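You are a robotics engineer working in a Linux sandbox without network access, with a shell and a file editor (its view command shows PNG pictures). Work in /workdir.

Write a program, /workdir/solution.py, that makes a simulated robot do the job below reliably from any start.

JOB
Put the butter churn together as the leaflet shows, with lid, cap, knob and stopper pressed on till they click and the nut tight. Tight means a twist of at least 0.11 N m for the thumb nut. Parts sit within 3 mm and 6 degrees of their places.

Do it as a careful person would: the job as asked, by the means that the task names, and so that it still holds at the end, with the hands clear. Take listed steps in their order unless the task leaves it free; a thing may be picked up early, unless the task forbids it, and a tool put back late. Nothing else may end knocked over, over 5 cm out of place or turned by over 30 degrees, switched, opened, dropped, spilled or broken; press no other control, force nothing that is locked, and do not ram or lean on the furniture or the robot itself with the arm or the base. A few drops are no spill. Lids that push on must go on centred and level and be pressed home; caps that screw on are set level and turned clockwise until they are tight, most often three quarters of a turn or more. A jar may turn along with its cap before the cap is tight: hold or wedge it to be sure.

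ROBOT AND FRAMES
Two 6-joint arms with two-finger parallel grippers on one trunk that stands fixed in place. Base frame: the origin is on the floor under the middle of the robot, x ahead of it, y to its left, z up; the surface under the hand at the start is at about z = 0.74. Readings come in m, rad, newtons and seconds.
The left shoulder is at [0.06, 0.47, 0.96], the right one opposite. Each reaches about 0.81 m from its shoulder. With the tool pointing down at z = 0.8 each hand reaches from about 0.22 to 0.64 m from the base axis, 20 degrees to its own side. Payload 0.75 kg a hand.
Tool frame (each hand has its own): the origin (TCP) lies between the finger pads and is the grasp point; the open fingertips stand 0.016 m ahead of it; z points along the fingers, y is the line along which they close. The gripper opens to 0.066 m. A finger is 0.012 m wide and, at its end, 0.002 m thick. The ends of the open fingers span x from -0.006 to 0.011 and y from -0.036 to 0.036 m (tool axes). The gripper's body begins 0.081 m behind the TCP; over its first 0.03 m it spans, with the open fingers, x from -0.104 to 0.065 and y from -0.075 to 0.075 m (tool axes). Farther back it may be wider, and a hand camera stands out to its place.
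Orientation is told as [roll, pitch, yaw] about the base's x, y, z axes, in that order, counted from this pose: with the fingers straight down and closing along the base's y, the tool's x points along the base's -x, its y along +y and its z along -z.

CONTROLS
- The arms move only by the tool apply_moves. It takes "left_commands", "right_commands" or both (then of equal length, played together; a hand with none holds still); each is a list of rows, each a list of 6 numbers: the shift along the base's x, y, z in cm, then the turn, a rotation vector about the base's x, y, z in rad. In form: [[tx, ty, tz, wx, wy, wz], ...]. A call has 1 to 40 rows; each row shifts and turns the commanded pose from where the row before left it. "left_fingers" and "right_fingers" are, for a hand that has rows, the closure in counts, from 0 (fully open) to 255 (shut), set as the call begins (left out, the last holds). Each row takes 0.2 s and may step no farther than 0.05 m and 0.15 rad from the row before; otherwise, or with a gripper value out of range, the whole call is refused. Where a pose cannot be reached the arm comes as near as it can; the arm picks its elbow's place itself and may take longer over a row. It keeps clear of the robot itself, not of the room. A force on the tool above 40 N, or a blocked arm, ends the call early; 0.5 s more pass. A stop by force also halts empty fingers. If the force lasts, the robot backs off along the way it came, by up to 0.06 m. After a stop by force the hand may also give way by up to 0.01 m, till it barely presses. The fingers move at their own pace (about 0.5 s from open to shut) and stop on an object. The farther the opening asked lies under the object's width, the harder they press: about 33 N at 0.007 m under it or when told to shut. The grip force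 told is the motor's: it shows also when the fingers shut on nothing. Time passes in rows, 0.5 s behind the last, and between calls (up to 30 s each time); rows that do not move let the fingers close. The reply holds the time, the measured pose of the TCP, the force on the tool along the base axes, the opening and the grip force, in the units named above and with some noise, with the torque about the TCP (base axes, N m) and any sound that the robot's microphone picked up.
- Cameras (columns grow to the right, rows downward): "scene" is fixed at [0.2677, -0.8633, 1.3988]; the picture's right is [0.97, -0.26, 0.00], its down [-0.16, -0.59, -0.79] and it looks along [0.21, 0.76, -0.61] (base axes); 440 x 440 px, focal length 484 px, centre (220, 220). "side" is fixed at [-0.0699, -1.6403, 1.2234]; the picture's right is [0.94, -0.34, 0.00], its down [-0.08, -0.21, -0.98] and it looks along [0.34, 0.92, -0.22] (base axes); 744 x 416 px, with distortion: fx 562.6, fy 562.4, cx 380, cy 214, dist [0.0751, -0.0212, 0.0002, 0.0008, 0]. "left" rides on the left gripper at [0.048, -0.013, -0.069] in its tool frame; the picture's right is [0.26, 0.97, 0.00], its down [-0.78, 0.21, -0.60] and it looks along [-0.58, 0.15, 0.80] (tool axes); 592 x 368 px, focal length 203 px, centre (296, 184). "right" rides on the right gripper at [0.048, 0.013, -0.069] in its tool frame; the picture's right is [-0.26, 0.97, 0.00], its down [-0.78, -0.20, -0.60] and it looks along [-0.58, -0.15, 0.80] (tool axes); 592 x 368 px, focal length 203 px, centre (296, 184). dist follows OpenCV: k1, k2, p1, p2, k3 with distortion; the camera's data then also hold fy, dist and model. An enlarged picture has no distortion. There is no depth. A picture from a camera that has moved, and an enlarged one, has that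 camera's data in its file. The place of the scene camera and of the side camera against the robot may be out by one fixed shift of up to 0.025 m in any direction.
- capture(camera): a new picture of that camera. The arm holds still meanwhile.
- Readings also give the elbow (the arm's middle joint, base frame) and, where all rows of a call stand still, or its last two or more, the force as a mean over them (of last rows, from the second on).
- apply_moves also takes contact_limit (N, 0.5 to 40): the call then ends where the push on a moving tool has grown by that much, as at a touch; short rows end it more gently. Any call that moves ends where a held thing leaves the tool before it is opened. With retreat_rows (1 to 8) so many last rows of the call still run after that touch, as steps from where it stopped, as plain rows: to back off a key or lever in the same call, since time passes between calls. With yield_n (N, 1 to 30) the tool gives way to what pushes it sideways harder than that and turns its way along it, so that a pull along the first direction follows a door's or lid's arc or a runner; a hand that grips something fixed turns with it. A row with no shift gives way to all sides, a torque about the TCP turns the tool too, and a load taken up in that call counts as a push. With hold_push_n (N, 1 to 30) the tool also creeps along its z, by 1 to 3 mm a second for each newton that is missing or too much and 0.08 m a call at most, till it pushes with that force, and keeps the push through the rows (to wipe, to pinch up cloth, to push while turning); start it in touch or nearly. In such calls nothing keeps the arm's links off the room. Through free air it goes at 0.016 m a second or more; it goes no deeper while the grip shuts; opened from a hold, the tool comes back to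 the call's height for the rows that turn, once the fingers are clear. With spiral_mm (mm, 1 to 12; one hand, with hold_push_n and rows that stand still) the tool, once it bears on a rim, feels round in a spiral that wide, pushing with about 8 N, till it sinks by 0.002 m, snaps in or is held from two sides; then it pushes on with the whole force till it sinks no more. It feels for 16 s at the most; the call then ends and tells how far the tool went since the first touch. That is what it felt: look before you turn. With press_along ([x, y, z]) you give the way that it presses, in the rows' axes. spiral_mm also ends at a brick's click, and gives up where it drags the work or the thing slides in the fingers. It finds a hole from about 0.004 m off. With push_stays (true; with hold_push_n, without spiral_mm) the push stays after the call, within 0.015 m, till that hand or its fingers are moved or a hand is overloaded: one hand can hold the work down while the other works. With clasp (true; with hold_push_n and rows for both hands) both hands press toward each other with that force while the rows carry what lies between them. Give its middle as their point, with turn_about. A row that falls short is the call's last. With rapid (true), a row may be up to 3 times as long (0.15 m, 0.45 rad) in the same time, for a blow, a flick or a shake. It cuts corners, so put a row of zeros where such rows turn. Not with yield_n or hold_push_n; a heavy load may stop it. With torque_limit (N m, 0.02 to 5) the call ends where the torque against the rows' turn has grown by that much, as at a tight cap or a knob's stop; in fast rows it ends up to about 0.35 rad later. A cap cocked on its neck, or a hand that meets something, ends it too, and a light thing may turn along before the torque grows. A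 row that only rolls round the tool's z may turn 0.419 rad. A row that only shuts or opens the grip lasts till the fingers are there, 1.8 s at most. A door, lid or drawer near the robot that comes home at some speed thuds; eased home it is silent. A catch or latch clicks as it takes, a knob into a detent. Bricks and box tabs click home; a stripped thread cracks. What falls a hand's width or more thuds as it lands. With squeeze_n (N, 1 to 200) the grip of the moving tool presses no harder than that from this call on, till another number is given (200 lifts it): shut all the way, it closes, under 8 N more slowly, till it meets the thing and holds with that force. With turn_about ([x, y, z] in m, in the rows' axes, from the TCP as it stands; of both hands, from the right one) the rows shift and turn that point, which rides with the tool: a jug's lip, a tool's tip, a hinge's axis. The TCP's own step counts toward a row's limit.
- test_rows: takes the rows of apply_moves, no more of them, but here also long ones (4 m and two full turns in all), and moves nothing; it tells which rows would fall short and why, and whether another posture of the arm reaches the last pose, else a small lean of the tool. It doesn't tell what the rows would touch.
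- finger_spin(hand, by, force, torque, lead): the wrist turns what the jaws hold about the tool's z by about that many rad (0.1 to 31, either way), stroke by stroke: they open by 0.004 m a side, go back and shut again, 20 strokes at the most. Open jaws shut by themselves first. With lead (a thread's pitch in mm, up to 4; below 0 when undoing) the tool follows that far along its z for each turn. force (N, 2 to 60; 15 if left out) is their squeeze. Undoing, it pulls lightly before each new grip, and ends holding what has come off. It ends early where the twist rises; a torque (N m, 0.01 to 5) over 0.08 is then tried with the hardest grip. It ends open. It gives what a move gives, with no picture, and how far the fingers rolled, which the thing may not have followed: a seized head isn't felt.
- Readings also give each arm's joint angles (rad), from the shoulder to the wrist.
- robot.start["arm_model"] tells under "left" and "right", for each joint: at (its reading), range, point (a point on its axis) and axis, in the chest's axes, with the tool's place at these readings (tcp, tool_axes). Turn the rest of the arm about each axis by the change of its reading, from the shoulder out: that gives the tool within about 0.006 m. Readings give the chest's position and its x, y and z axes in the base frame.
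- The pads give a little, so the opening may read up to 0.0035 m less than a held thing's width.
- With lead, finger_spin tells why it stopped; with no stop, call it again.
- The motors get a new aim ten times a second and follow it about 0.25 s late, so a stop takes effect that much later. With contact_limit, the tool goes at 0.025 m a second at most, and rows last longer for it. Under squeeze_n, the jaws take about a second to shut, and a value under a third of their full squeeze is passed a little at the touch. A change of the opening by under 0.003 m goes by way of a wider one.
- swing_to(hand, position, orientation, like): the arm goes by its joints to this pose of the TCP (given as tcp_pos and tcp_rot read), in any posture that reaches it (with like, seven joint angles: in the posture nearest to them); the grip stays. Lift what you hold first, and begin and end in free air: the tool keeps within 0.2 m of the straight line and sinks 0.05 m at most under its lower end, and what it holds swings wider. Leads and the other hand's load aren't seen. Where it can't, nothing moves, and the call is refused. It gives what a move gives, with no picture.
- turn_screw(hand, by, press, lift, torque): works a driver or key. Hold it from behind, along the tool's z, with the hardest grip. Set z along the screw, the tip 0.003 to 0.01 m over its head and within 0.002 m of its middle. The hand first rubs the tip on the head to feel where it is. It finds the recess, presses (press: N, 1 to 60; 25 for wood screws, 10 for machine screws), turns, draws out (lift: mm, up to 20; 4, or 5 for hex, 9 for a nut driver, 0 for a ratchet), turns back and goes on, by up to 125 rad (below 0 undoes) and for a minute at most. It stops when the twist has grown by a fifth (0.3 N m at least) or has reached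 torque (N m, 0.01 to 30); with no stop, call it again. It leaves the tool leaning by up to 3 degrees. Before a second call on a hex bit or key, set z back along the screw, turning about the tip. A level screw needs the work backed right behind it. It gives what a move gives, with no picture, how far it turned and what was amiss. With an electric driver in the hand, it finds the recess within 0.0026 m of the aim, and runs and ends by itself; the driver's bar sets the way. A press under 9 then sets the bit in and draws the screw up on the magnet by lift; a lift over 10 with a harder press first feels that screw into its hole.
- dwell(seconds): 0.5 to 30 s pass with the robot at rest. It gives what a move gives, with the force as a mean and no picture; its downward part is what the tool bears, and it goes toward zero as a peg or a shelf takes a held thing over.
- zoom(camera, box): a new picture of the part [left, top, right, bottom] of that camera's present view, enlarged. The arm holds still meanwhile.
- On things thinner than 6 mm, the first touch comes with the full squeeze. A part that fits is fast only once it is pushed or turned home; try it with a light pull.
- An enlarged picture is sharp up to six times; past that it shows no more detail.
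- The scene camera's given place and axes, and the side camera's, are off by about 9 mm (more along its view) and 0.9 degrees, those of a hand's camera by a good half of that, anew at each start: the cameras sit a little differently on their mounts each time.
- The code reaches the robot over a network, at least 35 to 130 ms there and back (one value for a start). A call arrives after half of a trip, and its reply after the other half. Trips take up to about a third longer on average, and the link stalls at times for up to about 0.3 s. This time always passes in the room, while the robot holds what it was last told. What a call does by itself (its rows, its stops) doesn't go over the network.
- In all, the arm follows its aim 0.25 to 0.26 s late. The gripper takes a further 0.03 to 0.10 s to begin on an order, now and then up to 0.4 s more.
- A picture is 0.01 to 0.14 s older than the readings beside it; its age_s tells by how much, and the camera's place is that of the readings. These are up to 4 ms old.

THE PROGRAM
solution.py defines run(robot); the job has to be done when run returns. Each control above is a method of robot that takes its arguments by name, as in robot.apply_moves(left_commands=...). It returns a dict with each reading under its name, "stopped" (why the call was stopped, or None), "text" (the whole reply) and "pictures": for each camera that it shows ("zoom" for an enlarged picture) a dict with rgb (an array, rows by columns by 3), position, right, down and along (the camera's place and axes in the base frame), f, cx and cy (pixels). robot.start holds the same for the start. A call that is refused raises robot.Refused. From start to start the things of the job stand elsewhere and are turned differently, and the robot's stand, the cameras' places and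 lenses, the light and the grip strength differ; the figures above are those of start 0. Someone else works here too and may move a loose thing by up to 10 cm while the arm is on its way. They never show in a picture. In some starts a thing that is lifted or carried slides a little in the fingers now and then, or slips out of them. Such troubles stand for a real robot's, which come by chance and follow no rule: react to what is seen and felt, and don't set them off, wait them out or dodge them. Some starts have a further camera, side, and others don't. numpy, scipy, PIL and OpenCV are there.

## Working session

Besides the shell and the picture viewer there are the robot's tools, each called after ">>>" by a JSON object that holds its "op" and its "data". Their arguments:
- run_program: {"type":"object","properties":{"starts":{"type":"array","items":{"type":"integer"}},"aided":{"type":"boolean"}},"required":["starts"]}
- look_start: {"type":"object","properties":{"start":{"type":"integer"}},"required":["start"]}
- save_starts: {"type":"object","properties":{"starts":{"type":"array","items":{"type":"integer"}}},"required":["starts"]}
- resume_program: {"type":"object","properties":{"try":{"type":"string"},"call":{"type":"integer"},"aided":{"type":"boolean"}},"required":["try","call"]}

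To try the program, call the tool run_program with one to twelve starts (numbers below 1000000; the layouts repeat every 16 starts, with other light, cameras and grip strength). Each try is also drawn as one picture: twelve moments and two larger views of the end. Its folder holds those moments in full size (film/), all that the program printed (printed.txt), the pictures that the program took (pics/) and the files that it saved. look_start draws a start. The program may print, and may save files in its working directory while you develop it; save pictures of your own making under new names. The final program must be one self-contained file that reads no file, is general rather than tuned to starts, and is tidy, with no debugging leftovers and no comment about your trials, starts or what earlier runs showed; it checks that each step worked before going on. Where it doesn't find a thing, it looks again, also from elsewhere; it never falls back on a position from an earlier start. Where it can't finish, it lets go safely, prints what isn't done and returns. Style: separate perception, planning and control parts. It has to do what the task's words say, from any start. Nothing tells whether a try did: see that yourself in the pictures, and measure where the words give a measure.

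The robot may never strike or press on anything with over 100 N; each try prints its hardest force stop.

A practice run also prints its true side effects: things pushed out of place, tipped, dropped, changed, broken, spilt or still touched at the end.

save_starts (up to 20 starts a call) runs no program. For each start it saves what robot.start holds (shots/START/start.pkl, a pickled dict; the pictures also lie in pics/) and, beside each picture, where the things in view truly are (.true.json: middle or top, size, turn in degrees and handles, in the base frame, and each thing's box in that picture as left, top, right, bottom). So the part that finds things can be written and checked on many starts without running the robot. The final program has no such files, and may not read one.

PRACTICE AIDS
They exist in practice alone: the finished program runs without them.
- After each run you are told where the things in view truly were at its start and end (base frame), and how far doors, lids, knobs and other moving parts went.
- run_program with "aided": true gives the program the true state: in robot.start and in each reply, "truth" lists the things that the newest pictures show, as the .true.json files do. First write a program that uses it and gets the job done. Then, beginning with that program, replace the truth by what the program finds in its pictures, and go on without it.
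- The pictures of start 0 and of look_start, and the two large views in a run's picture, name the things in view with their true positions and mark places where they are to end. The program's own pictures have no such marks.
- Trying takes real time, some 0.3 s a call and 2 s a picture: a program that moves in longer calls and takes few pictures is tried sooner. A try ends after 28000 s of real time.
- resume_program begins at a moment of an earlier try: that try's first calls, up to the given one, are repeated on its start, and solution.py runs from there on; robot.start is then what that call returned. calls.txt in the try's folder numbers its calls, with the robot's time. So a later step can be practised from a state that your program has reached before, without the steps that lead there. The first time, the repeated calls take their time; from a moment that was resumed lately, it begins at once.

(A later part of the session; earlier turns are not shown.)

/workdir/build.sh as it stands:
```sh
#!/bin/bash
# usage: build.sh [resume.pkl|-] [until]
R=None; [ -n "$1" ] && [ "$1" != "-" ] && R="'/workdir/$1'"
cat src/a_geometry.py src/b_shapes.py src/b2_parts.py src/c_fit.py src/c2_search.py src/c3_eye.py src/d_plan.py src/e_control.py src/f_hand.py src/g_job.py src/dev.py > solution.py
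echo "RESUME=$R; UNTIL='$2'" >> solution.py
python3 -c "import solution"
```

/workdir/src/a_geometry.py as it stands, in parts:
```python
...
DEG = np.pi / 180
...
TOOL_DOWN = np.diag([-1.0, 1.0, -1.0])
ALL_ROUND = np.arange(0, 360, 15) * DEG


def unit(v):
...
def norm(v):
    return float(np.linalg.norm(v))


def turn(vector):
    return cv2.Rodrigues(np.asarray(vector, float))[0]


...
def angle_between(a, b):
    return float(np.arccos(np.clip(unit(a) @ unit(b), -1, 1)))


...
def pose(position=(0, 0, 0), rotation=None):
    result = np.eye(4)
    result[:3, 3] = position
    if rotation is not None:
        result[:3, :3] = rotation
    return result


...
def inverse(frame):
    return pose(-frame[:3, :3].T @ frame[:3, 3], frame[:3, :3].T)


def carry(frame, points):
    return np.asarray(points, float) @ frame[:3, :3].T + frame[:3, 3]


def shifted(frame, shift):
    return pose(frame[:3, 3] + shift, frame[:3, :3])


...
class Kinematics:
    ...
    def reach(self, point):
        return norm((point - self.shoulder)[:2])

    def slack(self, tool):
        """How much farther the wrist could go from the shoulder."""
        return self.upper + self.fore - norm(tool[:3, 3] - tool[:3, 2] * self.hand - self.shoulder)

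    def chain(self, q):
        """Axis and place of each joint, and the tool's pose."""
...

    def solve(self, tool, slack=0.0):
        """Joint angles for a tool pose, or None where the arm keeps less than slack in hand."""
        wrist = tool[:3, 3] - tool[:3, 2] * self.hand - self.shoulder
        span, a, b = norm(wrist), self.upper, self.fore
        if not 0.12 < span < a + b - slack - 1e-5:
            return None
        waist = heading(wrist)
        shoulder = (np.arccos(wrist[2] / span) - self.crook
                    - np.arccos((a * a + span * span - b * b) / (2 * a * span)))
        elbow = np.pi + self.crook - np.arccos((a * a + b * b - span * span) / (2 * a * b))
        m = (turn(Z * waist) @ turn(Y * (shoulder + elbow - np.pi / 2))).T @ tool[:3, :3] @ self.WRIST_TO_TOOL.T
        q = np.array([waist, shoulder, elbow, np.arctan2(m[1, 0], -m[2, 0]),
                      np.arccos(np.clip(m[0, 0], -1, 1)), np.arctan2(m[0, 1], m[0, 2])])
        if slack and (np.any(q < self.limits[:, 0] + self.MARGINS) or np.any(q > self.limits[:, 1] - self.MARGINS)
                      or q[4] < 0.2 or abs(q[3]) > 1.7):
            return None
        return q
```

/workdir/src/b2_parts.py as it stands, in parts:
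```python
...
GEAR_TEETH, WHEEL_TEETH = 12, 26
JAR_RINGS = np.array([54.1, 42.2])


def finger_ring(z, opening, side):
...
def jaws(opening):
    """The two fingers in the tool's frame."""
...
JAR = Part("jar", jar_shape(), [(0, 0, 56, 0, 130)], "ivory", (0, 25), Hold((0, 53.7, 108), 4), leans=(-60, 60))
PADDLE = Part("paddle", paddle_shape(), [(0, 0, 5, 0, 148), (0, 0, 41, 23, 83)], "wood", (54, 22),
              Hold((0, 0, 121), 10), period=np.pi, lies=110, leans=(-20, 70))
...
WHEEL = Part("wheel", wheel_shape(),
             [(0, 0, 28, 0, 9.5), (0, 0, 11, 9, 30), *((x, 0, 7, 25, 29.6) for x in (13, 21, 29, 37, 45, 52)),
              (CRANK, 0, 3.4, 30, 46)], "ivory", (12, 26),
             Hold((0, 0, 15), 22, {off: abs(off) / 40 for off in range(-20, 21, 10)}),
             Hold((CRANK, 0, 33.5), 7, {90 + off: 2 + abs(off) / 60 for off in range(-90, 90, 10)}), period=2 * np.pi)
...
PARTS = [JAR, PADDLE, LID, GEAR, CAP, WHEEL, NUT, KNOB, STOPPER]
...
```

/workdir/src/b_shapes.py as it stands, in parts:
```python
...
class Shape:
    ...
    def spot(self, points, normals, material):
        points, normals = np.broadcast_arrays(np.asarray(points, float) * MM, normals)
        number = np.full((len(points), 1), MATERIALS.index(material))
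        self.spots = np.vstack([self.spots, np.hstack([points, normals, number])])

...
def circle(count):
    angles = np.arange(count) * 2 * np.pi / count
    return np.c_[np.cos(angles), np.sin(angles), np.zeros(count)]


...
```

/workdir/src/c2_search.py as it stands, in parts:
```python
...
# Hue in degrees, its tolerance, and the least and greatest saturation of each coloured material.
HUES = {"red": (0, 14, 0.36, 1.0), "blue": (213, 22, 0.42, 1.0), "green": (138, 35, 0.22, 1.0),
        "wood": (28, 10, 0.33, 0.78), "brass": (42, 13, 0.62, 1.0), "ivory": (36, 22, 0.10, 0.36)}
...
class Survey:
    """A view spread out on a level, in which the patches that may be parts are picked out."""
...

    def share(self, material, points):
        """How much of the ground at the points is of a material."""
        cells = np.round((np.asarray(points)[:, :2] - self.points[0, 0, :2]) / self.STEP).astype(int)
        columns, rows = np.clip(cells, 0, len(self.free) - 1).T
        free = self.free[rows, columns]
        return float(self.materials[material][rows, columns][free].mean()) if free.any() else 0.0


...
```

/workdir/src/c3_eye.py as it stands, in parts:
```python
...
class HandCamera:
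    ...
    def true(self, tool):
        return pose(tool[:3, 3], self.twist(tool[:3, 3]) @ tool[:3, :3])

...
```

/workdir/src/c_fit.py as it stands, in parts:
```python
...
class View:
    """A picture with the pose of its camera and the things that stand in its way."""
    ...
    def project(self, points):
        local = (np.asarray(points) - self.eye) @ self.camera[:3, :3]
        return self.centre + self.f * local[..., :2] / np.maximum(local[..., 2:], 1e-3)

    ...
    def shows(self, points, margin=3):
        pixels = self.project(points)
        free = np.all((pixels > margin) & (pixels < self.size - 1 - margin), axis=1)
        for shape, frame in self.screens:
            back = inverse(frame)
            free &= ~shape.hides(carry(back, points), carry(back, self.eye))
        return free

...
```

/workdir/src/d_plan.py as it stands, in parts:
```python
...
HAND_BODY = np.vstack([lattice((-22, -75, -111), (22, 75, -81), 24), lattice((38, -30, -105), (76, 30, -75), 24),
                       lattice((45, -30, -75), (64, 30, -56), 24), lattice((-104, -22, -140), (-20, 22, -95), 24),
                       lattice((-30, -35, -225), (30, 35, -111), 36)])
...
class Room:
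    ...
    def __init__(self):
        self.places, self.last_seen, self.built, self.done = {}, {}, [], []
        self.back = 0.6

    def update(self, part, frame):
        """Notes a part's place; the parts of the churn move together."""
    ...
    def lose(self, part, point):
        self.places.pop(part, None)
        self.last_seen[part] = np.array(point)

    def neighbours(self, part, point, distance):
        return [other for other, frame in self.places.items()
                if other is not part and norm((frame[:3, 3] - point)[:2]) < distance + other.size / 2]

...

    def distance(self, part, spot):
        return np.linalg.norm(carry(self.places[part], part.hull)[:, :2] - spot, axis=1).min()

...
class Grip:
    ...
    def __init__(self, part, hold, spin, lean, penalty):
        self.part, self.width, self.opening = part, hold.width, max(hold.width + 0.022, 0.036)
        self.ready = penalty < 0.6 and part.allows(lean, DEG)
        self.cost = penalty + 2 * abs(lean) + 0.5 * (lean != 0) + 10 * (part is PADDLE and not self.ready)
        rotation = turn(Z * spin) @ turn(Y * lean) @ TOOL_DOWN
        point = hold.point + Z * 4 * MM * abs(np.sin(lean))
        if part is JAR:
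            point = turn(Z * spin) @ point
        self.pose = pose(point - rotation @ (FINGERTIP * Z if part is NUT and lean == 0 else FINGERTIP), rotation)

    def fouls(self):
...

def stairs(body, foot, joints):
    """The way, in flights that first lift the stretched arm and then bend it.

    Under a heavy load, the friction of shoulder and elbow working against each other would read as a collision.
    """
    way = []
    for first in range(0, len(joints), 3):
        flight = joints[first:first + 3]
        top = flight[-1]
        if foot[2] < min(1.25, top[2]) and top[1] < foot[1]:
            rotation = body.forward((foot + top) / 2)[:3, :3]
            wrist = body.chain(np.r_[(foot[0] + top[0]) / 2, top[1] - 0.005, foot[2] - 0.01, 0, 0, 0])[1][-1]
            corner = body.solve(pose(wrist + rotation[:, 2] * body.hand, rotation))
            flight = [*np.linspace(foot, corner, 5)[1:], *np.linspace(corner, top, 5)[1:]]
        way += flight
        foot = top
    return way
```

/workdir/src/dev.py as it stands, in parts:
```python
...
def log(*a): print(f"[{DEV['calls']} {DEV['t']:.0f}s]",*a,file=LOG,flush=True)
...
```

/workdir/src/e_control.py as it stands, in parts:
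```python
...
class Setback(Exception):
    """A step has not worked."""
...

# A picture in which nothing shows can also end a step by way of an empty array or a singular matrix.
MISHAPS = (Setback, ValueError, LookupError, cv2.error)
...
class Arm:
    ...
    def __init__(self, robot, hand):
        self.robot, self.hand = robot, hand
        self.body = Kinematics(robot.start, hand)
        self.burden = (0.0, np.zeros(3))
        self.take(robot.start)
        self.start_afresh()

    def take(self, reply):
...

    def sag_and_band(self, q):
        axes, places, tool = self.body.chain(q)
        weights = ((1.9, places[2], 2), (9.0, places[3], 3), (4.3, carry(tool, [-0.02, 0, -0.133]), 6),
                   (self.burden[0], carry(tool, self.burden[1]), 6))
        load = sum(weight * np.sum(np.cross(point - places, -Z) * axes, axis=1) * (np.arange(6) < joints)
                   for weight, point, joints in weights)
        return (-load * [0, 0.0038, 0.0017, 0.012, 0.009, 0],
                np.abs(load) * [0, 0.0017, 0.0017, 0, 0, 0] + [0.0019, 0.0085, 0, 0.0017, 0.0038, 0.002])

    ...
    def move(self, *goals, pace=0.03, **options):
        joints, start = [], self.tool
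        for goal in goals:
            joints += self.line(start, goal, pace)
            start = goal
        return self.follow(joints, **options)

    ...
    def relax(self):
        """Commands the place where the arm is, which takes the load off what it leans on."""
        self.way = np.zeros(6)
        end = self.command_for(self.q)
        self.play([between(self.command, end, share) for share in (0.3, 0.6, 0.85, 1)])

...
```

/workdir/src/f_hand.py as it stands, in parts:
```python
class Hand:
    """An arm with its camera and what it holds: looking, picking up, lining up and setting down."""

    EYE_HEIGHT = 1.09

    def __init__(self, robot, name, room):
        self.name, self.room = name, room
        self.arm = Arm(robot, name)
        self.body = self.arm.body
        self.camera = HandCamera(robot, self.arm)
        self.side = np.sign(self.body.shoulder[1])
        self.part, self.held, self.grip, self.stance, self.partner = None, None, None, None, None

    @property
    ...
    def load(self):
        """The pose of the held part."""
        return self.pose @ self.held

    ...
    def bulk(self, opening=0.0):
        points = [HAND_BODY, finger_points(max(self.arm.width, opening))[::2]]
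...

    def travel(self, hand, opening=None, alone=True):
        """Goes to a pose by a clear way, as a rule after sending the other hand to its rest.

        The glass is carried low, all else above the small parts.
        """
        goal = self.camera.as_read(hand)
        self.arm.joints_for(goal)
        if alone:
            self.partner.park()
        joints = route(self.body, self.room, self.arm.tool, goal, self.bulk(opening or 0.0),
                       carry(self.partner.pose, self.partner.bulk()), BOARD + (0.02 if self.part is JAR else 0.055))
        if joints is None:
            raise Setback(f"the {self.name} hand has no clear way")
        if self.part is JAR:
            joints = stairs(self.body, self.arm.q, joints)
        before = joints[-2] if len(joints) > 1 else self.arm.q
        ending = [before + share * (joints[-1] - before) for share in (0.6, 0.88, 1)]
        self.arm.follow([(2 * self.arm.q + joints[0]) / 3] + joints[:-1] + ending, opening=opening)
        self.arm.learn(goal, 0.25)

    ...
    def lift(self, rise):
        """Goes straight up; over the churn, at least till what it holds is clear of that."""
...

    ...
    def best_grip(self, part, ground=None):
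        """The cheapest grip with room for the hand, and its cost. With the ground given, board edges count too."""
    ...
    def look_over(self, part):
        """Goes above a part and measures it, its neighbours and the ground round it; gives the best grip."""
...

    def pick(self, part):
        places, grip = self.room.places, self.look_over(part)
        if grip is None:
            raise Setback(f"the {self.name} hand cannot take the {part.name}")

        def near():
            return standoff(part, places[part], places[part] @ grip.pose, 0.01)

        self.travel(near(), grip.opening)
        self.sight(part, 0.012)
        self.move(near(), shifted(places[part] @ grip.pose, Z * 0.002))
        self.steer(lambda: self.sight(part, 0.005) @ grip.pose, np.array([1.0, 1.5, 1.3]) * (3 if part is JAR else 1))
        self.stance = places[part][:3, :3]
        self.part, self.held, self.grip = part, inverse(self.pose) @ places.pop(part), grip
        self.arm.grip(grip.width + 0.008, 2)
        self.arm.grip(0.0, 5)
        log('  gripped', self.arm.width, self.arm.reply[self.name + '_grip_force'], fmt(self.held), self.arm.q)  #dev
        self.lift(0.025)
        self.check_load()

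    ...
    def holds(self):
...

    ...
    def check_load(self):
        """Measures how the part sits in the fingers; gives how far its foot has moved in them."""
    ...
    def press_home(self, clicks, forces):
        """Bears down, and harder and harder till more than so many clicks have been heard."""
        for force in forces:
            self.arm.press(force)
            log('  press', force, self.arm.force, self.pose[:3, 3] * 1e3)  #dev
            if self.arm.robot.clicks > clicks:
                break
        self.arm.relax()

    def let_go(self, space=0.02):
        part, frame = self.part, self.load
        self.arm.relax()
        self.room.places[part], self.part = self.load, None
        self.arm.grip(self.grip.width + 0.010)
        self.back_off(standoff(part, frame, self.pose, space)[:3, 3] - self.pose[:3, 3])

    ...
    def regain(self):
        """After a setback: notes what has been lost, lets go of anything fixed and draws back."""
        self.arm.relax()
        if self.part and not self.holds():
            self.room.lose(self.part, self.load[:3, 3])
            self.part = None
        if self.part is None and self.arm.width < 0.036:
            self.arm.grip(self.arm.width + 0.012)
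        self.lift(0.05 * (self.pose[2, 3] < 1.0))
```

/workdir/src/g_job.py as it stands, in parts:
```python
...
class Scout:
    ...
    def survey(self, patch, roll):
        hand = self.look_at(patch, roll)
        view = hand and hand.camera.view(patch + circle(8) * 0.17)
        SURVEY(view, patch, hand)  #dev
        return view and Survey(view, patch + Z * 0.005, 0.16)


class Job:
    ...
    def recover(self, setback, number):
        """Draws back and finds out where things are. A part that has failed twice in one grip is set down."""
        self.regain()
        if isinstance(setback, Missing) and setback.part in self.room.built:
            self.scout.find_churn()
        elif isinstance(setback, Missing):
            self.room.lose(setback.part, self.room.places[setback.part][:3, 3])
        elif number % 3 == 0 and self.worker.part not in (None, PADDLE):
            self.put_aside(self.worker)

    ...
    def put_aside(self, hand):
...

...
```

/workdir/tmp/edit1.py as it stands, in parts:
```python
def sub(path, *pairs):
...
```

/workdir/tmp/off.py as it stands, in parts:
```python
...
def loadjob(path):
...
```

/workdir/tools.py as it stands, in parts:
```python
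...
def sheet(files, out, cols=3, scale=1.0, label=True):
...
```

```bash
cd /workdir && python3 tools.py tmp/a.png 4 1.0 $(for s in 1 6 7 14 15 10 12 13; do echo shots/$s/pics/000_scene.png; done); python3 -c "
import json
for s in (1,6,15):
  t=json.load(open(f'shots/{s}/pics/000_scene.true.json'))
  for x in (t if isinstance(t,list) else t.get('things',t)): print(s,{k:v for k,v in x.items() if k not in('box',)})
" | cut -c1-220
```

```text
1 {'name': 'churn jar', 'centre': [0.62, -0.094, 0.805], 'size': [0.111, 0.111, 0.13], 'yaw': -51.0, 'tilt': 0, 'foot_top_z': [0.74, 0.87]}
1 {'name': 'churn paddle', 'centre': [0.465, -0.033, 0.814], 'size': [0.082, 0.082, 0.148], 'yaw': 102.0, 'tilt': 0, 'foot_top_z': [0.74, 0.888]}
1 {'name': 'small gear', 'centre': [0.471, -0.328, 0.753], 'size': [0.027, 0.027, 0.01], 'yaw': 141.0, 'tilt': 0, 'foot_top_z': [0.748, 0.757]}
1 {'name': 'crank wheel', 'centre': [0.661, -0.487, 0.771], 'size': [0.086, 0.055, 0.046], 'yaw': -104.0, 'tilt': 0, 'foot_top_z': [0.748, 0.794]}
1 {'name': 'churn lid', 'centre': [0.44, 0.326, 0.777], 'size': [0.116, 0.116, 0.058], 'yaw': 58.0, 'tilt': 0, 'foot_top_z': [0.748, 0.805]}
1 {'name': 'shaft cap', 'centre': [0.607, -0.574, 0.754], 'size': [0.016, 0.016, 0.013], 'yaw': 29.0, 'tilt': 0, 'foot_top_z': [0.748, 0.761]}
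1 {'name': 'thumb nut', 'centre': [0.42, -0.29, 0.751], 'size': [0.027, 0.026, 0.012], 'yaw': -47.0, 'tilt': 23, 'foot_top_z': [0.738, 0.763]}
1 {'name': 'crank knob', 'centre': [0.658, -0.207, 0.756], 'size': [0.019, 0.019, 0.032], 'yaw': 104.0, 'tilt': 0, 'foot_top_z': [0.74, 0.772]}
1 {'name': 'filler stopper', 'centre': [0.642, -0.347, 0.759], 'size': [0.026, 0.026, 0.022], 'yaw': 122.0, 'tilt': 0, 'foot_top_z': [0.748, 0.77]}
1 {'name': 'parts board', 'centre': [0.536, 0.21, 0.753], 'size': [0.3, 0.3, 0.026], 'yaw': -92.0, 'tilt': 0, 'foot_top_z': [0.74, 0.766]}
6 {'name': 'churn jar', 'centre': [0.572, -0.01, 0.805], 'size': [0.111, 0.111, 0.13], 'yaw': -92.0, 'tilt': 0, 'foot_top_z': [0.74, 0.87]}
6 {'name': 'churn paddle', 'centre': [0.587, 0.163, 0.822], 'size': [0.082, 0.082, 0.148], 'yaw': -116.0, 'tilt': 0, 'foot_top_z': [0.748, 0.896]}
6 {'name': 'small gear', 'centre': [0.462, 0.017, 0.745], 'size': [0.027, 0.027, 0.01], 'yaw': 86.0, 'tilt': 0, 'foot_top_z': [0.74, 0.749]}
6 {'name': 'crank wheel', 'centre': [0.537, -0.386, 0.771], 'size': [0.086, 0.055, 0.046], 'yaw': -161.0, 'tilt': 0, 'foot_top_z': [0.748, 0.794]}
6 {'name': 'churn lid', 'centre': [0.512, 0.284, 0.777], 'size': [0.116, 0.116, 0.058], 'yaw': 75.0, 'tilt': 0, 'foot_top_z': [0.748, 0.805]}
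6 {'name': 'shaft cap', 'centre': [0.368, -0.457, 0.746], 'size': [0.016, 0.016, 0.013], 'yaw': -175.0, 'tilt': 0, 'foot_top_z': [0.74, 0.753]}
6 {'name': 'thumb nut', 'centre': [0.541, -0.165, 0.754], 'size': [0.027, 0.026, 0.012], 'yaw': 0.0, 'tilt': 0, 'foot_top_z': [0.748, 0.76]}
6 {'name': 'crank knob', 'centre': [0.504, -0.128, 0.756], 'size': [0.019, 0.019, 0.032], 'yaw': 160.0, 'tilt': 0, 'foot_top_z': [0.74, 0.772]}
6 {'name': 'filler stopper', 'centre': [0.622, -0.417, 0.759], 'size': [0.026, 0.026, 0.022], 'yaw': -58.0, 'tilt': 0, 'foot_top_z': [0.748, 0.77]}
6 {'name': 'parts board', 'centre': [0.572, -0.287, 0.744], 'size': [0.3, 0.3, 0.008], 'yaw': -90.0, 'tilt': 0, 'foot_top_z': [0.74, 0.748]}
6 {'name': 'parts board', 'centre': [0.56, 0.298, 0.753], 'size': [0.3, 0.3, 0.026], 'yaw': -90.0, 'tilt': 0, 'foot_top_z': [0.74, 0.766]}
15 {'name': 'churn jar', 'centre': [0.622, 0.053, 0.805], 'size': [0.111, 0.111, 0.13], 'yaw': -4.0, 'tilt': 0, 'foot_top_z': [0.74, 0.87]}
15 {'name': 'churn paddle', 'centre': [0.486, 0.102, 0.814], 'size': [0.082, 0.082, 0.148], 'yaw': -89.0, 'tilt': 0, 'foot_top_z': [0.74, 0.888]}
15 {'name': 'small gear', 'centre': [0.415, -0.082, 0.751], 'size': [0.027, 0.027, 0.01], 'yaw': -159.0, 'tilt': 31, 'foot_top_z': [0.738, 0.764]}
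15 {'name': 'crank wheel', 'centre': [0.589, -0.339, 0.771], 'size': [0.086, 0.055, 0.046], 'yaw': 152.0, 'tilt': 0, 'foot_top_z': [0.748, 0.794]}
15 {'name': 'churn lid', 'centre': [0.541, 0.465, 0.777], 'size': [0.116, 0.116, 0.058], 'yaw': -119.0, 'tilt': 0, 'foot_top_z': [0.748, 0.805]}
15 {'name': 'shaft cap', 'centre': [0.471, -0.218, 0.754], 'size': [0.016, 0.016, 0.013], 'yaw': -38.0, 'tilt': 0, 'foot_top_z': [0.748, 0.761]}
15 {'name': 'thumb nut', 'centre': [0.498, -0.375, 0.754], 'size': [0.027, 0.026, 0.012], 'yaw': 17.0, 'tilt': 0, 'foot_top_z': [0.748, 0.76]}
15 {'name': 'crank knob', 'centre': [0.599, -0.165, 0.764], 'size': [0.019, 0.019, 0.032], 'yaw': 171.0, 'tilt': 0, 'foot_top_z': [0.748, 0.78]}
15 {'name': 'filler stopper', 'centre': [0.416, -0.38, 0.759], 'size': [0.026, 0.026, 0.022], 'yaw': 54.0, 'tilt': 0, 'foot_top_z': [0.748, 0.77]}
15 {'name': 'parts board', 'centre': [0.554, -0.24, 0.744], 'size': [0.3, 0.3, 0.008], 'yaw': -94.0, 'tilt': 0, 'foot_top_z': [0.74, 0.748]}
```

View /workdir/tmp/a.png

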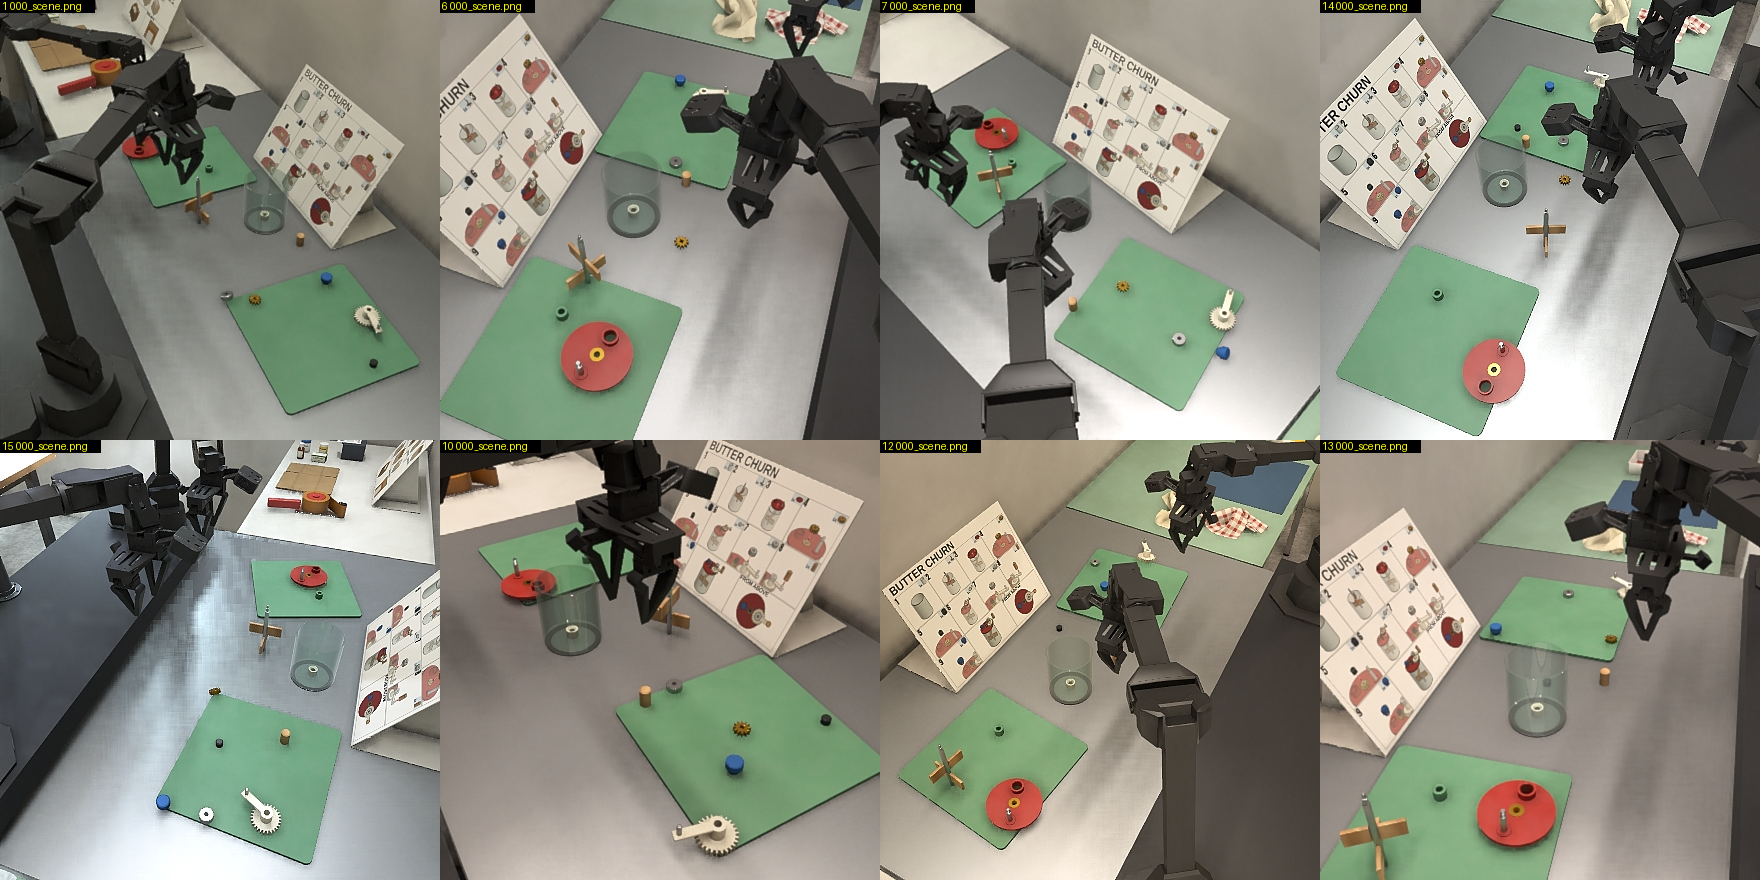

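```bash
cd /workdir/tmp && cat > e50.py <<'EOF'
from edit1 import sub
s=open('/workdir/src/d_plan.py').read()
s=s[:s.index('\n\ndef stairs(')]
open('/workdir/src/d_plan.py','w').write(s)
sub('f_hand.py',("""        if self.part is JAR:
            joints = stairs(self.body, self.arm.q, joints)
""","""        if self.part is JAR:
            joints = [q for a, b in zip([self.arm.q] + joints, joints) for q in np.linspace(a, b, 3)[1:]]
"""))
sub('e_control.py',("""    def sag_and_band(self, q):
        axes, places, tool = self.body.chain(q)
        weights = ((1.9, places[2], 2), (9.0, places[3], 3), (4.3, carry(tool, [-0.02, 0, -0.133]), 6),
                   (self.burden[0], carry(tool, self.burden[1]), 6))
        load = sum(weight * np.sum(np.cross(point - places, -Z) * axes, axis=1) * (np.arange(6) < joints)
                   for weight, point, joints in weights)
        return""","""    def sag_and_band(self, q):
        load = self.body.torques(q, self.burden)
        return"""),("self.burden = (0.0, np.zeros(3))","self.burden = NO_BURDEN"))
sub('a_geometry.py',("""    def solve(self, tool, slack=0.0):""","""    def torques(self, q, burden):
        \"\"\"What gravity puts on each joint; the burden is a weight (N) at a point in the tool's frame.\"\"\"
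        axes, places, tool = self.chain(q)
        weights = ((1.9, places[2], 2), (9.0, places[3], 3), (4.3, carry(tool, [-0.02, 0, -0.133]), 6),
                   (burden[0], carry(tool, burden[1]), 6))
        return sum(weight * np.sum(np.cross(point - places, -Z) * axes, axis=1) * (np.arange(6) < joints)
                   for weight, point, joints in weights)

    def solve(self, tool, slack=0.0):"""),
("ALL_ROUND = np.arange(0, 360, 15) * DEG\n","ALL_ROUND = np.arange(0, 360, 15) * DEG\nNO_BURDEN = (0.0, np.zeros(3))\n"))
EOF
python3 e50.py && cd .. && ./build.sh && cat > tmp/o8.py <<'EOF'
import sys
sys.path.insert(0,'/workdir/tmp')
from off import *
import tools
job=loadjob('runs/040_start2/ck_survey.pkl')
ims=[]
for run in sys.argv[1:]:
    files=sorted(glob.glob(run+'/s*.pkl'))[:15]
    im=np.full((400,640,3),255,np.uint8)
    def px(p): return (int(320-p[1]*450),int(400-(p[0]-.1)*450))
    for f in files:
        d=pickle.load(open(f,'rb'))
        v=View({'rgb':d['rgb'],'f':d['f'],'cx':d['centre'][0]+.5,'cy':d['centre'][1]+.5},d['camera'],[(jaws(d['width']),d['hand'])])
        s=Survey(v,d['patch']+Z*.005,.16)
        g=ndimage.binary_opening((s.materials['green']>.5)&s.free,iterations=5)
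        for p in s.points[g][::3]: cv2.circle(im,px(p),0,(0,200,0))
    T=d['truth']; room=job.room; room.places.clear(); room.back=.6
    for p in PARTS:
        t=T[p.name]; R=turn(Z*t['yaw']*DEG)@turn(Y*t['tilt']*DEG); room.update(p,pose(np.array(t['centre'])-R@(p.middle+(X*.0153 if p is WHEEL else 0)),R))
        cv2.circle(im,px(t['centre']),int(p.bulk[:,2].max()*450),(255,0,0))
    line=run[-7:]
    for h in job.hands:
        c,g=h.best_grip(JAR)
        if g is None: continue
        H=room.places[JAR]@g.pose; q=h.joints(H); b=(6.5,carry(inverse(g.pose),JAR.middle))
        line+=f' | {h.name} c{c:.1f} reach {h.body.reach(room.places[JAR][:3,3]):.3f} L{angle_between(g.pose[:3,2],-Z)/DEG:.0f} s{h.body.slack(H)*1e3:.0f} T{h.body.torques(q,b)[1]:.1f}'
    print(line,flush=True); cv2.putText(im,run[-7:],(5,390),0,.7,(0,0,0)); ims.append(im)
tools.sheet(ims,'tmp/a.png',4,.7,False)
EOF
python3 tmp/o8.py runs/034_start{0..7} runs/035_start{8..15}
```

```text
_start0 | left c0.8 reach 0.622 L0 s28 T12.1 | right c0.1 reach 0.585 L0 s49 T11.6
_start1 | right c2.0 reach 0.674 L30 s43 T12.5
_start2 | left c3.3 reach 0.749 L55 s37 T13.2 | right c0.0 reach 0.525 L0 s74 T10.9
_start3 | left c0.0 reach 0.518 L0 s81 T10.7 | right c1.5 reach 0.642 L20 s45 T12.2
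_start4 | left c2.1 reach 0.679 L35 s51 T12.5 | right c0.0 reach 0.533 L0 s66 T11.0
_start5 | left c1.5 reach 0.634 L20 s49 T12.1 | right c0.0 reach 0.529 L0 s71 T10.9
_start6 | left c2.3 reach 0.702 L40 s44 T12.7 | right c2.2 reach 0.688 L35 s46 T12.6
_start7 | left c1.9 reach 0.661 L30 s51 T12.3
_start8 | left c0.0 reach 0.520 L0 s79 T10.8 | right c2.1 reach 0.681 L35 s48 T12.5
_start9 | left c0.0 reach 0.559 L0 s50 T11.4 | right c2.8 reach 0.726 L50 s49 T12.9
start10 | left c1.5 reach 0.635 L20 s47 T12.1 | right c1.7 reach 0.652 L25 s48 T12.3
start11 | left c1.6 reach 0.644 L20 s42 T12.2 | right c0.0 reach 0.516 L0 s83 T10.7
start12 | left c0.7 reach 0.621 L0 s29 T12.1 | right c1.9 reach 0.673 L30 s44 T12.5
start13 | left c1.6 reach 0.645 L20 s42 T12.2 | right c1.9 reach 0.666 L30 s46 T12.4
start14 | left c2.1 reach 0.684 L35 s45 T12.6 | right c2.8 reach 0.728 L50 s46 T13.0
start15 | left c2.3 reach 0.700 L40 s46 T12.7 | right c3.9 reach 0.768 L60 s30 T13.5
```

View /workdir/tmp/a.png

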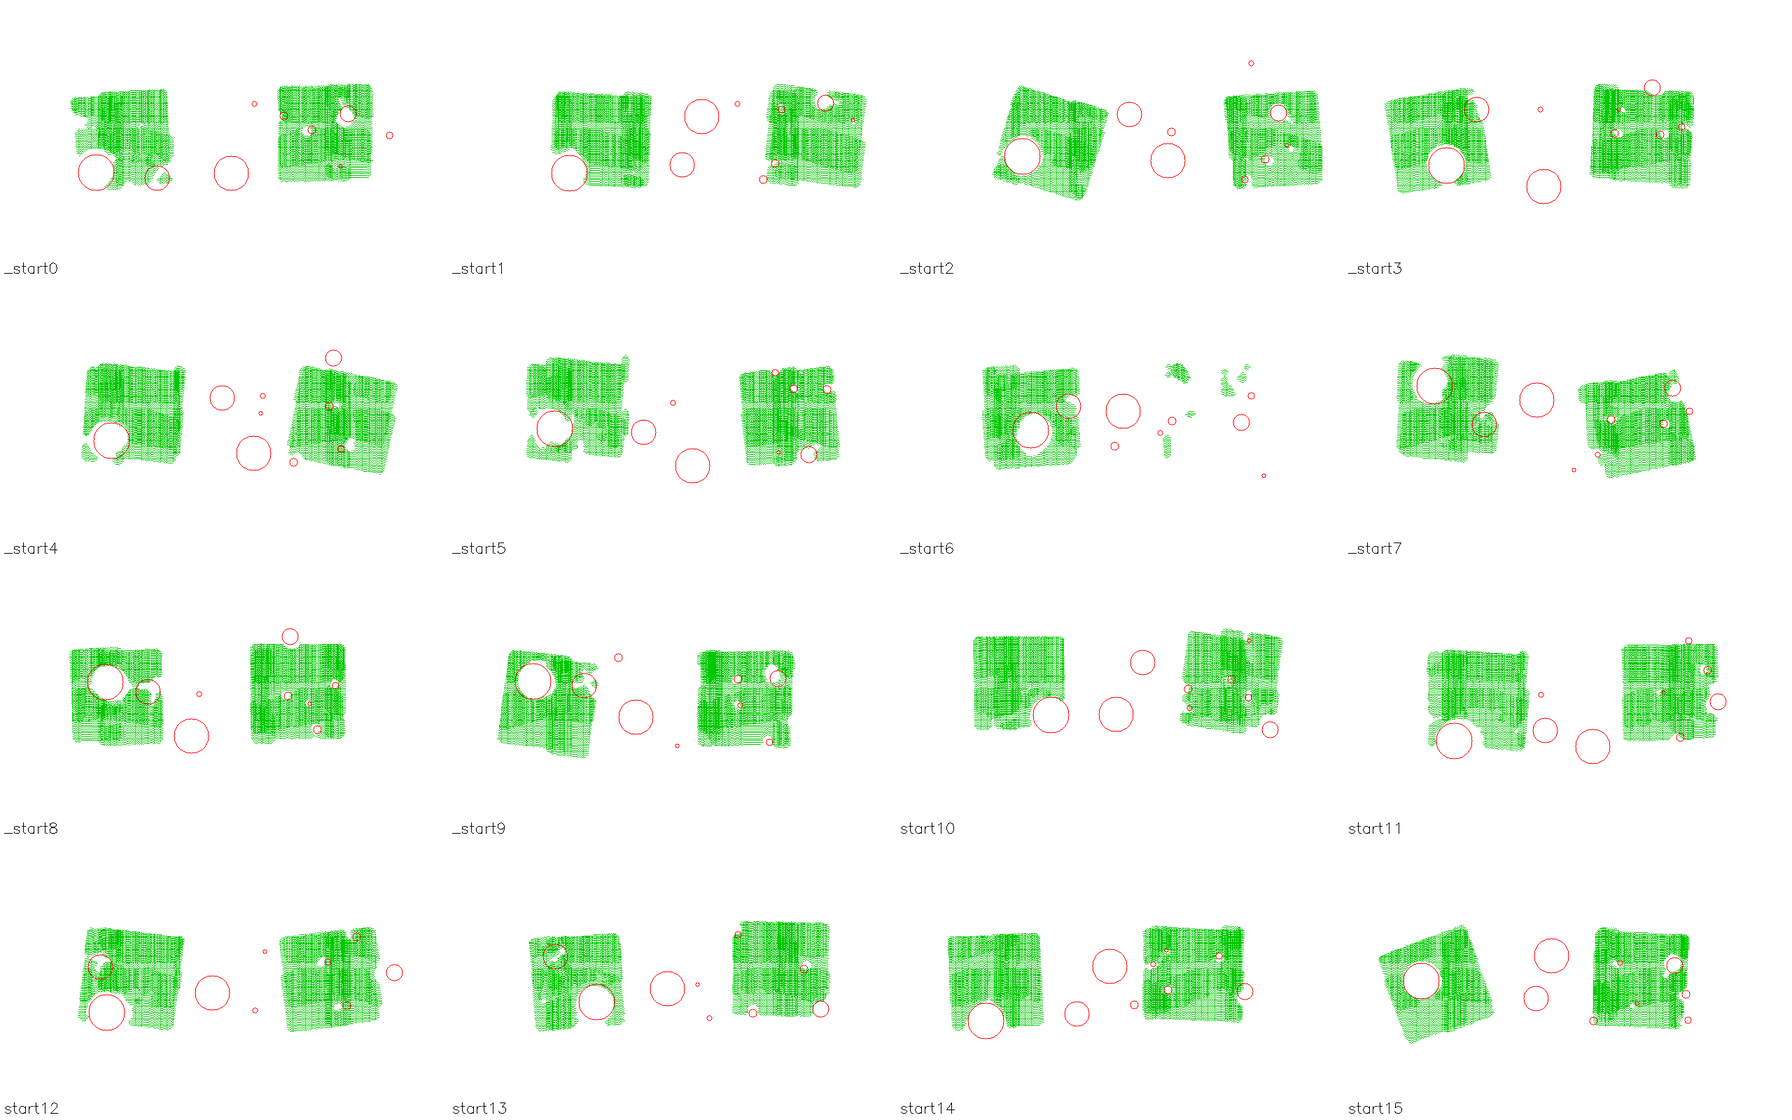

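```bash
cd /workdir && cat > tmp/o9.py <<'EOF'
import sys
sys.path.insert(0,'/workdir/tmp')
from off import *
import json
for run in sorted(glob.glob('runs/034_start*')+glob.glob('runs/035_start*')):
    n=int(run.split('start')[1])
    files=sorted(glob.glob(run+'/s*.pkl'))[:15]
    B=[]
    for f in glob.glob(f'shots/{n%16}/pics/*.true.json'):
        B+=[t for t in json.load(open(f)) if t['name']=='parts board'] if isinstance(json.load(open(f)),list) else [t for t in json.load(open(f))['things'] if t['name']=='parts board']
    out={1:[], -1:[]}; tab={1:[],-1:[]}
    for f in files:
        d=pickle.load(open(f,'rb'))
        v=View({'rgb':d['rgb'],'f':d['f'],'cx':d['centre'][0]+.5,'cy':d['centre'][1]+.5},d['camera'],[(jaws(d['width']),d['hand'])])
        hsv=cv2.cvtColor(cv2.blur(v.rgb,(5,5)).astype(np.float32)/255,cv2.COLOR_RGB2HSV)
        for b in B:
            P=np.array([[b['centre'][0]+x,b['centre'][1]+y,.748] for x in(-.07,0,.07) for y in (-.07,0,.07)])
            P=P[(np.linalg.norm(P-d['patch'],axis=1)<.16)]
            if len(P):
                P=P[v.shows(P)]
                for p in v.project(P).round().astype(int): out[int(np.sign(b['centre'][1]))].append(hsv[p[1],p[0]])
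    print(run[-7:],*[ (k,np.round(np.percentile(np.array(o),[20,50,80],axis=0).T,2).tolist()) for k,o in out.items() if o])
EOF
python3 tmp/o9.py | cut -c1-220
```

```text
_start0 (1, [[103.22, 105.0, 107.82], [0.26, 0.27, 0.28], [0.53, 0.56, 0.59]]) (-1, [[111.43, 114.28, 115.61], [0.25, 0.26, 0.27], [0.49, 0.51, 0.58]])
_start1 (1, [[108.29, 108.57, 110.77], [0.26, 0.27, 0.28], [0.53, 0.58, 0.6]])
_start2 (1, [[120.0, 122.27, 123.43], [0.24, 0.25, 0.29], [0.49, 0.62, 0.64]]) (-1, [[103.64, 109.62, 111.67], [0.22, 0.26, 0.27], [0.53, 0.61, 0.66]])
_start3 (1, [[124.62, 127.06, 129.23], [0.24, 0.27, 0.29], [0.49, 0.53, 0.59]])
_start4 (1, [[129.6, 133.85, 136.1], [0.28, 0.29, 0.32], [0.5, 0.53, 0.56]]) (-1, [[138.46, 139.09, 140.0], [0.29, 0.3, 0.32], [0.55, 0.56, 0.59]])
_start5 (-1, [[137.14, 137.43, 138.14], [0.3, 0.31, 0.31], [0.51, 0.56, 0.6]])
_start6 (1, [[90.0, 120.0, 123.33], [0.24, 0.25, 0.27], [0.44, 0.48, 0.55]]) (-1, [[93.05, 97.55, 99.61], [0.26, 0.28, 0.28], [0.45, 0.52, 0.6]])
_start7 (-1, [[131.43, 132.0, 132.69], [0.29, 0.3, 0.31], [0.52, 0.55, 0.71]])
start10 (-1, [[118.06, 120.0, 120.0], [0.23, 0.24, 0.25], [0.5, 0.54, 0.57]])
start11 (1, [[126.32, 128.14, 130.0], [0.23, 0.25, 0.27], [0.56, 0.61, 0.65]]) (-1, [[125.14, 126.96, 127.89], [0.25, 0.27, 0.28], [0.51, 0.57, 0.6]])
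start12 (1, [[80.87, 104.41, 107.65], [0.27, 0.29, 0.32], [0.43, 0.52, 0.56]]) (-1, [[116.84, 119.3, 120.0], [0.26, 0.27, 0.28], [0.45, 0.58, 0.61]])
start13 (1, [[9.11, 114.89, 117.86], [0.23, 0.25, 0.47], [0.45, 0.57, 0.68]])
start14 (1, [[128.0, 129.16, 130.29], [0.24, 0.27, 0.28], [0.45, 0.57, 0.6]]) (-1, [[116.47, 120.0, 120.0], [0.23, 0.25, 0.26], [0.47, 0.58, 0.6]])
start15 (-1, [[131.71, 133.42, 135.38], [0.24, 0.28, 0.29], [0.47, 0.55, 0.64]])
_start8 (1, [[2.76, 124.37, 125.81], [0.24, 0.25, 0.58], [0.44, 0.5, 0.54]]) (-1, [[130.67, 130.91, 131.43], [0.26, 0.27, 0.29], [0.61, 0.62, 0.63]])
_start9 (-1, [[132.63, 133.61, 134.63], [0.24, 0.27, 0.29], [0.51, 0.53, 0.58]])
```

```bash
cd /workdir/tmp && cat > e51.py <<'EOF'
from edit1 import sub
sub('c2_search.py',('"green": (138, 35, 0.22, 1.0)','"green": (122, 40, 0.2, 1.0)'),
('''    def share(self, material, points):''','''    def boards(self):
        """Places on the green boards, a centimetre apart."""
        green = ndimage.binary_opening((self.materials["green"] > 0.5) & self.free, iterations=8)
        return self.points[::5, ::5, :2][green[::5, ::5]]

    def share(self, material, points):'''))
sub('d_plan.py',("""        self.back = 0.6
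""","""        self.back, self.boards = 0.6, np.zeros((0, 2))
"""),
("""    def distance(self, part, spot):""","""    def in_the_way(self, points, shift):
        \"\"\"The parts that the points would come close to if they were shifted.\"\"\"
        swept = np.vstack([points + shift * share for share in np.linspace(0, 1, 2 + int(norm(shift) / 0.02))])
        return [part for part, frame in self.places.items() if part.distance(carry(inverse(frame), swept))
                < min(0.03 if part is PADDLE else 0.015, part.distance(carry(inverse(frame), points)) - 0.002)]

    def board_cover(self, spot, shift, radius):
        \"\"\"How many square centimetres of board a disc would run onto if it were shifted from a spot.\"\"\"
        ahead = self.boards - spot
        along = np.clip(ahead @ shift / max(shift @ shift, 1e-9), 0, 1)
        return int(np.sum((np.linalg.norm(ahead - along[:, None] * shift, axis=1) < radius)
                          & (np.linalg.norm(ahead, axis=1) > radius)))

    def distance(self, part, spot):"""))
sub('e_control.py',("""# A picture in which""","""class InTheWay(Setback):
    \"\"\"A part has to be put aside first.\"\"\"

    def __init__(self, part):
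        super().__init__(f"the {part.name} is in the way")
        self.part = part


# A picture in which"""))
sub('f_hand.py',("""    def pick(self, part):
        places, grip = self.room.places, self.look_over(part)
        if grip is None:
            raise Setback(f"the {self.name} hand cannot take the {part.name}")
""","""    def way_in(self, grip):
        \"\"\"The shift over the table that brings the heavy jar to where the shoulder can lift it.\"\"\"
        room = copy.copy(self.room)
        room.places = dict(room.places)
        frame = room.places.pop(JAR)
        hand, burden = frame @ grip.pose, (JAR_WEIGHT, carry(inverse(grip.pose), JAR.middle))
        points = np.vstack([carry(frame, JAR.hull), carry(hand, HAND_BODY)])
        options = []
        for shift in [np.zeros(3), *(way * length for length in np.arange(0.02, 0.25, 0.02) for way in circle(24))]:
            q = self.joints(shifted(hand, shift), 0.06 if shift.any() else 0.045)
            strain = np.inf if q is None else self.body.torques(q, burden)[1] - self.EASY_LIFT
            if strain < 0.7 and frame[0, 3] + shift[0] > self.room.STAND_FRONT + 0.08:
                options.append((norm(shift) + 0.05 * shift.any() + 0.3 * max(0.0, strain) + 0.01 * room.board_cover(
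                    frame[:2, 3], shift[:2], JAR.bulk[0, 2] + 0.012), shift))
        best = (np.inf, None, [])
        for cost, shift in sorted(options, key=lambda option: option[0]):
            if cost < best[0]:
                parts = room.in_the_way(points, shift)
                best = min(best, (cost + 0.3 * len(parts) + 0.5 * (PADDLE in parts), shift, parts), key=lambda b: b[0])
        log('way in', best[0], best[1], [p.name for p in best[2]])  #dev
        if best[2]:
            raise InTheWay(best[2][0])
        if best[1] is None:
            raise Setback("the jar is too far away to be lifted")
        return best[1]

    def draw_in(self, shift):
        \"\"\"Slides the held jar over the table, bearing a part of its weight.\"\"\"
        self.arm.burden = (0.3 * JAR_WEIGHT, carry(self.held, JAR.middle))
        if shift.any():
            self.move(shifted(self.pose, shift), pace=0.005)
        self.arm.burden = (JAR_WEIGHT, self.arm.burden[1])

    def pick(self, part):
        places, grip = self.room.places, self.look_over(part)
        if grip is None:
            raise Setback(f"the {self.name} hand cannot take the {part.name}")
        way_in = self.way_in(grip) if part is JAR else None
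"""),
("""        self.lift(0.025)
        self.check_load()""","""        if part is JAR:
            self.draw_in(way_in)
        self.lift(0.025)
        self.check_load()"""),
("    EYE_HEIGHT = 1.09\n","    EYE_HEIGHT = 1.09\n    EASY_LIFT = 10.9  # the shoulder's torque (N m) up to which it lifts without strain\n"),
("""        part, frame = self.part, self.load
        self.arm.relax()""","""        part, frame = self.part, self.load
        self.arm.burden = NO_BURDEN
        self.arm.relax()"""),
("""        self.arm.relax()
        if self.part and not self.holds():
            self.room.lose(self.part, self.load[:3, 3])
            self.part = None
""","""        if self.part and not self.holds():
            self.room.lose(self.part, self.load[:3, 3])
            self.part, self.arm.burden = None, NO_BURDEN
        self.arm.relax()
"""))
sub('b2_parts.py',("JAR_RINGS = np.array([54.1, 42.2])\n","JAR_RINGS = np.array([54.1, 42.2])\nJAR_WEIGHT = 6.5  # N\n"))
sub('g_job.py',("""        return view and Survey(view, patch + Z * 0.005, 0.16)
""","""        survey = view and Survey(view, patch + Z * 0.005, 0.16)
        if survey and JAR not in self.room.built:
            self.room.note_boards(survey.boards())
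        return survey
"""),
("""        elif number % 3 == 0""","""        elif isinstance(setback, InTheWay):
            self.put_aside(self.take(setback.part))
        elif number % 3 == 0"""))
sub('d_plan.py',("""    def neighbours(self,""","""    def note_boards(self, spots):
        self.boards = np.unique(np.round(np.vstack([self.boards, spots]), 2), axis=0)

    def neighbours(self,"""))
EOF
python3 e51.py && cd .. && ./build.sh && cat > tmp/o8.py <<'EOF'
import sys
sys.path.insert(0,'/workdir/tmp')
from off import *
import tools
job=loadjob('runs/040_start2/ck_survey.pkl')
ims=[]
for run in sys.argv[1:]:
    files=sorted(glob.glob(run+'/s*.pkl'))[:15]; room=job.room; room.boards=np.zeros((0,2))
    im=np.full((400,640,3),255,np.uint8)
    def px(p): return (int(320-p[1]*600),int(400-(p[0]-.15)*600))
    for f in files:
        d=pickle.load(open(f,'rb'))
        v=View({'rgb':d['rgb'],'f':d['f'],'cx':d['centre'][0]+.5,'cy':d['centre'][1]+.5},d['camera'],[(jaws(d['width']),d['hand'])])
        room.note_boards(Survey(v,d['patch']+Z*.005,.16).boards())
    for p in room.boards: cv2.circle(im,px(p),2,(0,200,0),-1)
    T=d['truth']; room.places.clear(); room.back=.6
    for p in PARTS:
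        t=T[p.name]; R=turn(Z*t['yaw']*DEG)@turn(Y*t['tilt']*DEG); room.update(p,pose(np.array(t['centre'])-R@(p.middle+(X*.0153 if p is WHEEL else 0)),R))
        cv2.circle(im,px(t['centre']),int(p.bulk[:,2].max()*600),(255,0,0))
    line=run[-7:]
    (c,g),h=min(((h.best_grip(JAR),h) for h in job.hands),key=lambda x:x[0][0]); t0=time.time()
    while True:
        try: s=h.way_in(g); break
        except InTheWay as e: line+=' aside '+e.part.name; room.places.pop(e.part)
    H=shifted(room.places[JAR]@g.pose,s); q=h.joints(H); b=(6.5,carry(inverse(g.pose),JAR.middle))
    cv2.circle(im,px(room.places[JAR][:3,3]+s),int(.056*600),(0,0,255))
    line+=f' | {h.name} c{c:.1f} L{angle_between(g.pose[:3,2],-Z)/DEG:.0f} shift {s} s{h.body.slack(H)*1e3:.0f} T{h.body.torques(q,b)[1]:.1f} {time.time()-t0:.1f}s'
    print(line,flush=True); cv2.putText(im,run[-7:],(5,390),0,.7,(0,0,0)); ims.append(im)
tools.sheet(ims,'tmp/a.png',4,.7,False)
EOF
python3 tmp/o8.py runs/034_start{0..7} runs/035_start{8..15}
```

```text
[55 0s] way in 0.09 [-0.03 -0.02  0.  ] []
_start0 | right c0.1 L0 shift [-0.03 -0.02  0.  ] s85 T10.8 0.0s
[55 0s] way in 0.13 [-0.07 -0.04  0.  ] []
_start1 | right c2.0 L30 shift [-0.07 -0.04  0.  ] s122 T10.8 0.0s
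[55 0s] way in 0.0 [0. 0. 0.] []
_start2 | right c0.0 L0 shift [0. 0. 0.] s74 T10.9 0.1s
[55 0s] way in 0.0 [0. 0. 0.] []
_start3 | left c0.0 L0 shift [0. 0. 0.] s81 T10.7 0.1s
[55 0s] way in 0.03951513806725391 [0. 0. 0.] []
_start4 | right c0.0 L0 shift [0. 0. 0.] s66 T11.0 0.1s
[55 0s] way in 0.011924252593665762 [0. 0. 0.] []
_start5 | right c0.0 L0 shift [0. 0. 0.] s71 T10.9 0.1s
[55 0s] way in 0.30329723488543936 [-0.02 -0.06  0.  ] []
_start6 | right c2.2 L35 shift [-0.02 -0.06  0.  ] s95 T11.5 0.2s
[55 0s] way in 0.13007023294161127 [-0.08  0.    0.  ] []
_start7 | left c1.9 L30 shift [-0.08  0.    0.  ] s118 T10.9 0.1s
[55 0s] way in 0.0 [0. 0. 0.] []
_start8 | left c0.0 L0 shift [0. 0. 0.] s79 T10.8 0.1s
[55 0s] way in 0.09 [-0.01  0.04  0.  ] []
_start9 | left c0.0 L0 shift [-0.01  0.04  0.  ] s79 T10.8 0.0s
[55 0s] way in 0.10999999999999999 [-0.03  0.05  0.  ] []
start10 | left c1.5 L20 shift [-0.03  0.05  0.  ] s104 T10.9 0.0s
[55 0s] way in 0.0 [0. 0. 0.] []
start11 | right c0.0 L0 shift [0. 0. 0.] s83 T10.7 0.1s
[55 0s] way in 0.11 [-0.04  0.04  0.  ] []
start12 | left c0.7 L0 shift [-0.04  0.04  0.  ] s88 T10.8 0.0s
[55 0s] way in 0.13 [-0.06  0.06  0.  ] []
start13 | left c1.6 L20 shift [-0.06  0.06  0.  ] s120 T10.6 0.0s
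[55 0s] way in 0.23077352573613222 [0.   0.14 0.  ] []
start14 | left c2.1 L35 shift [0.   0.14 0.  ] s114 T11.0 0.2s
[55 0s] way in 0.2818038850533386 [0.   0.16 0.  ] []
start15 | left c2.3 L40 shift [0.   0.16 0.  ] s115 T11.1 0.2s
```

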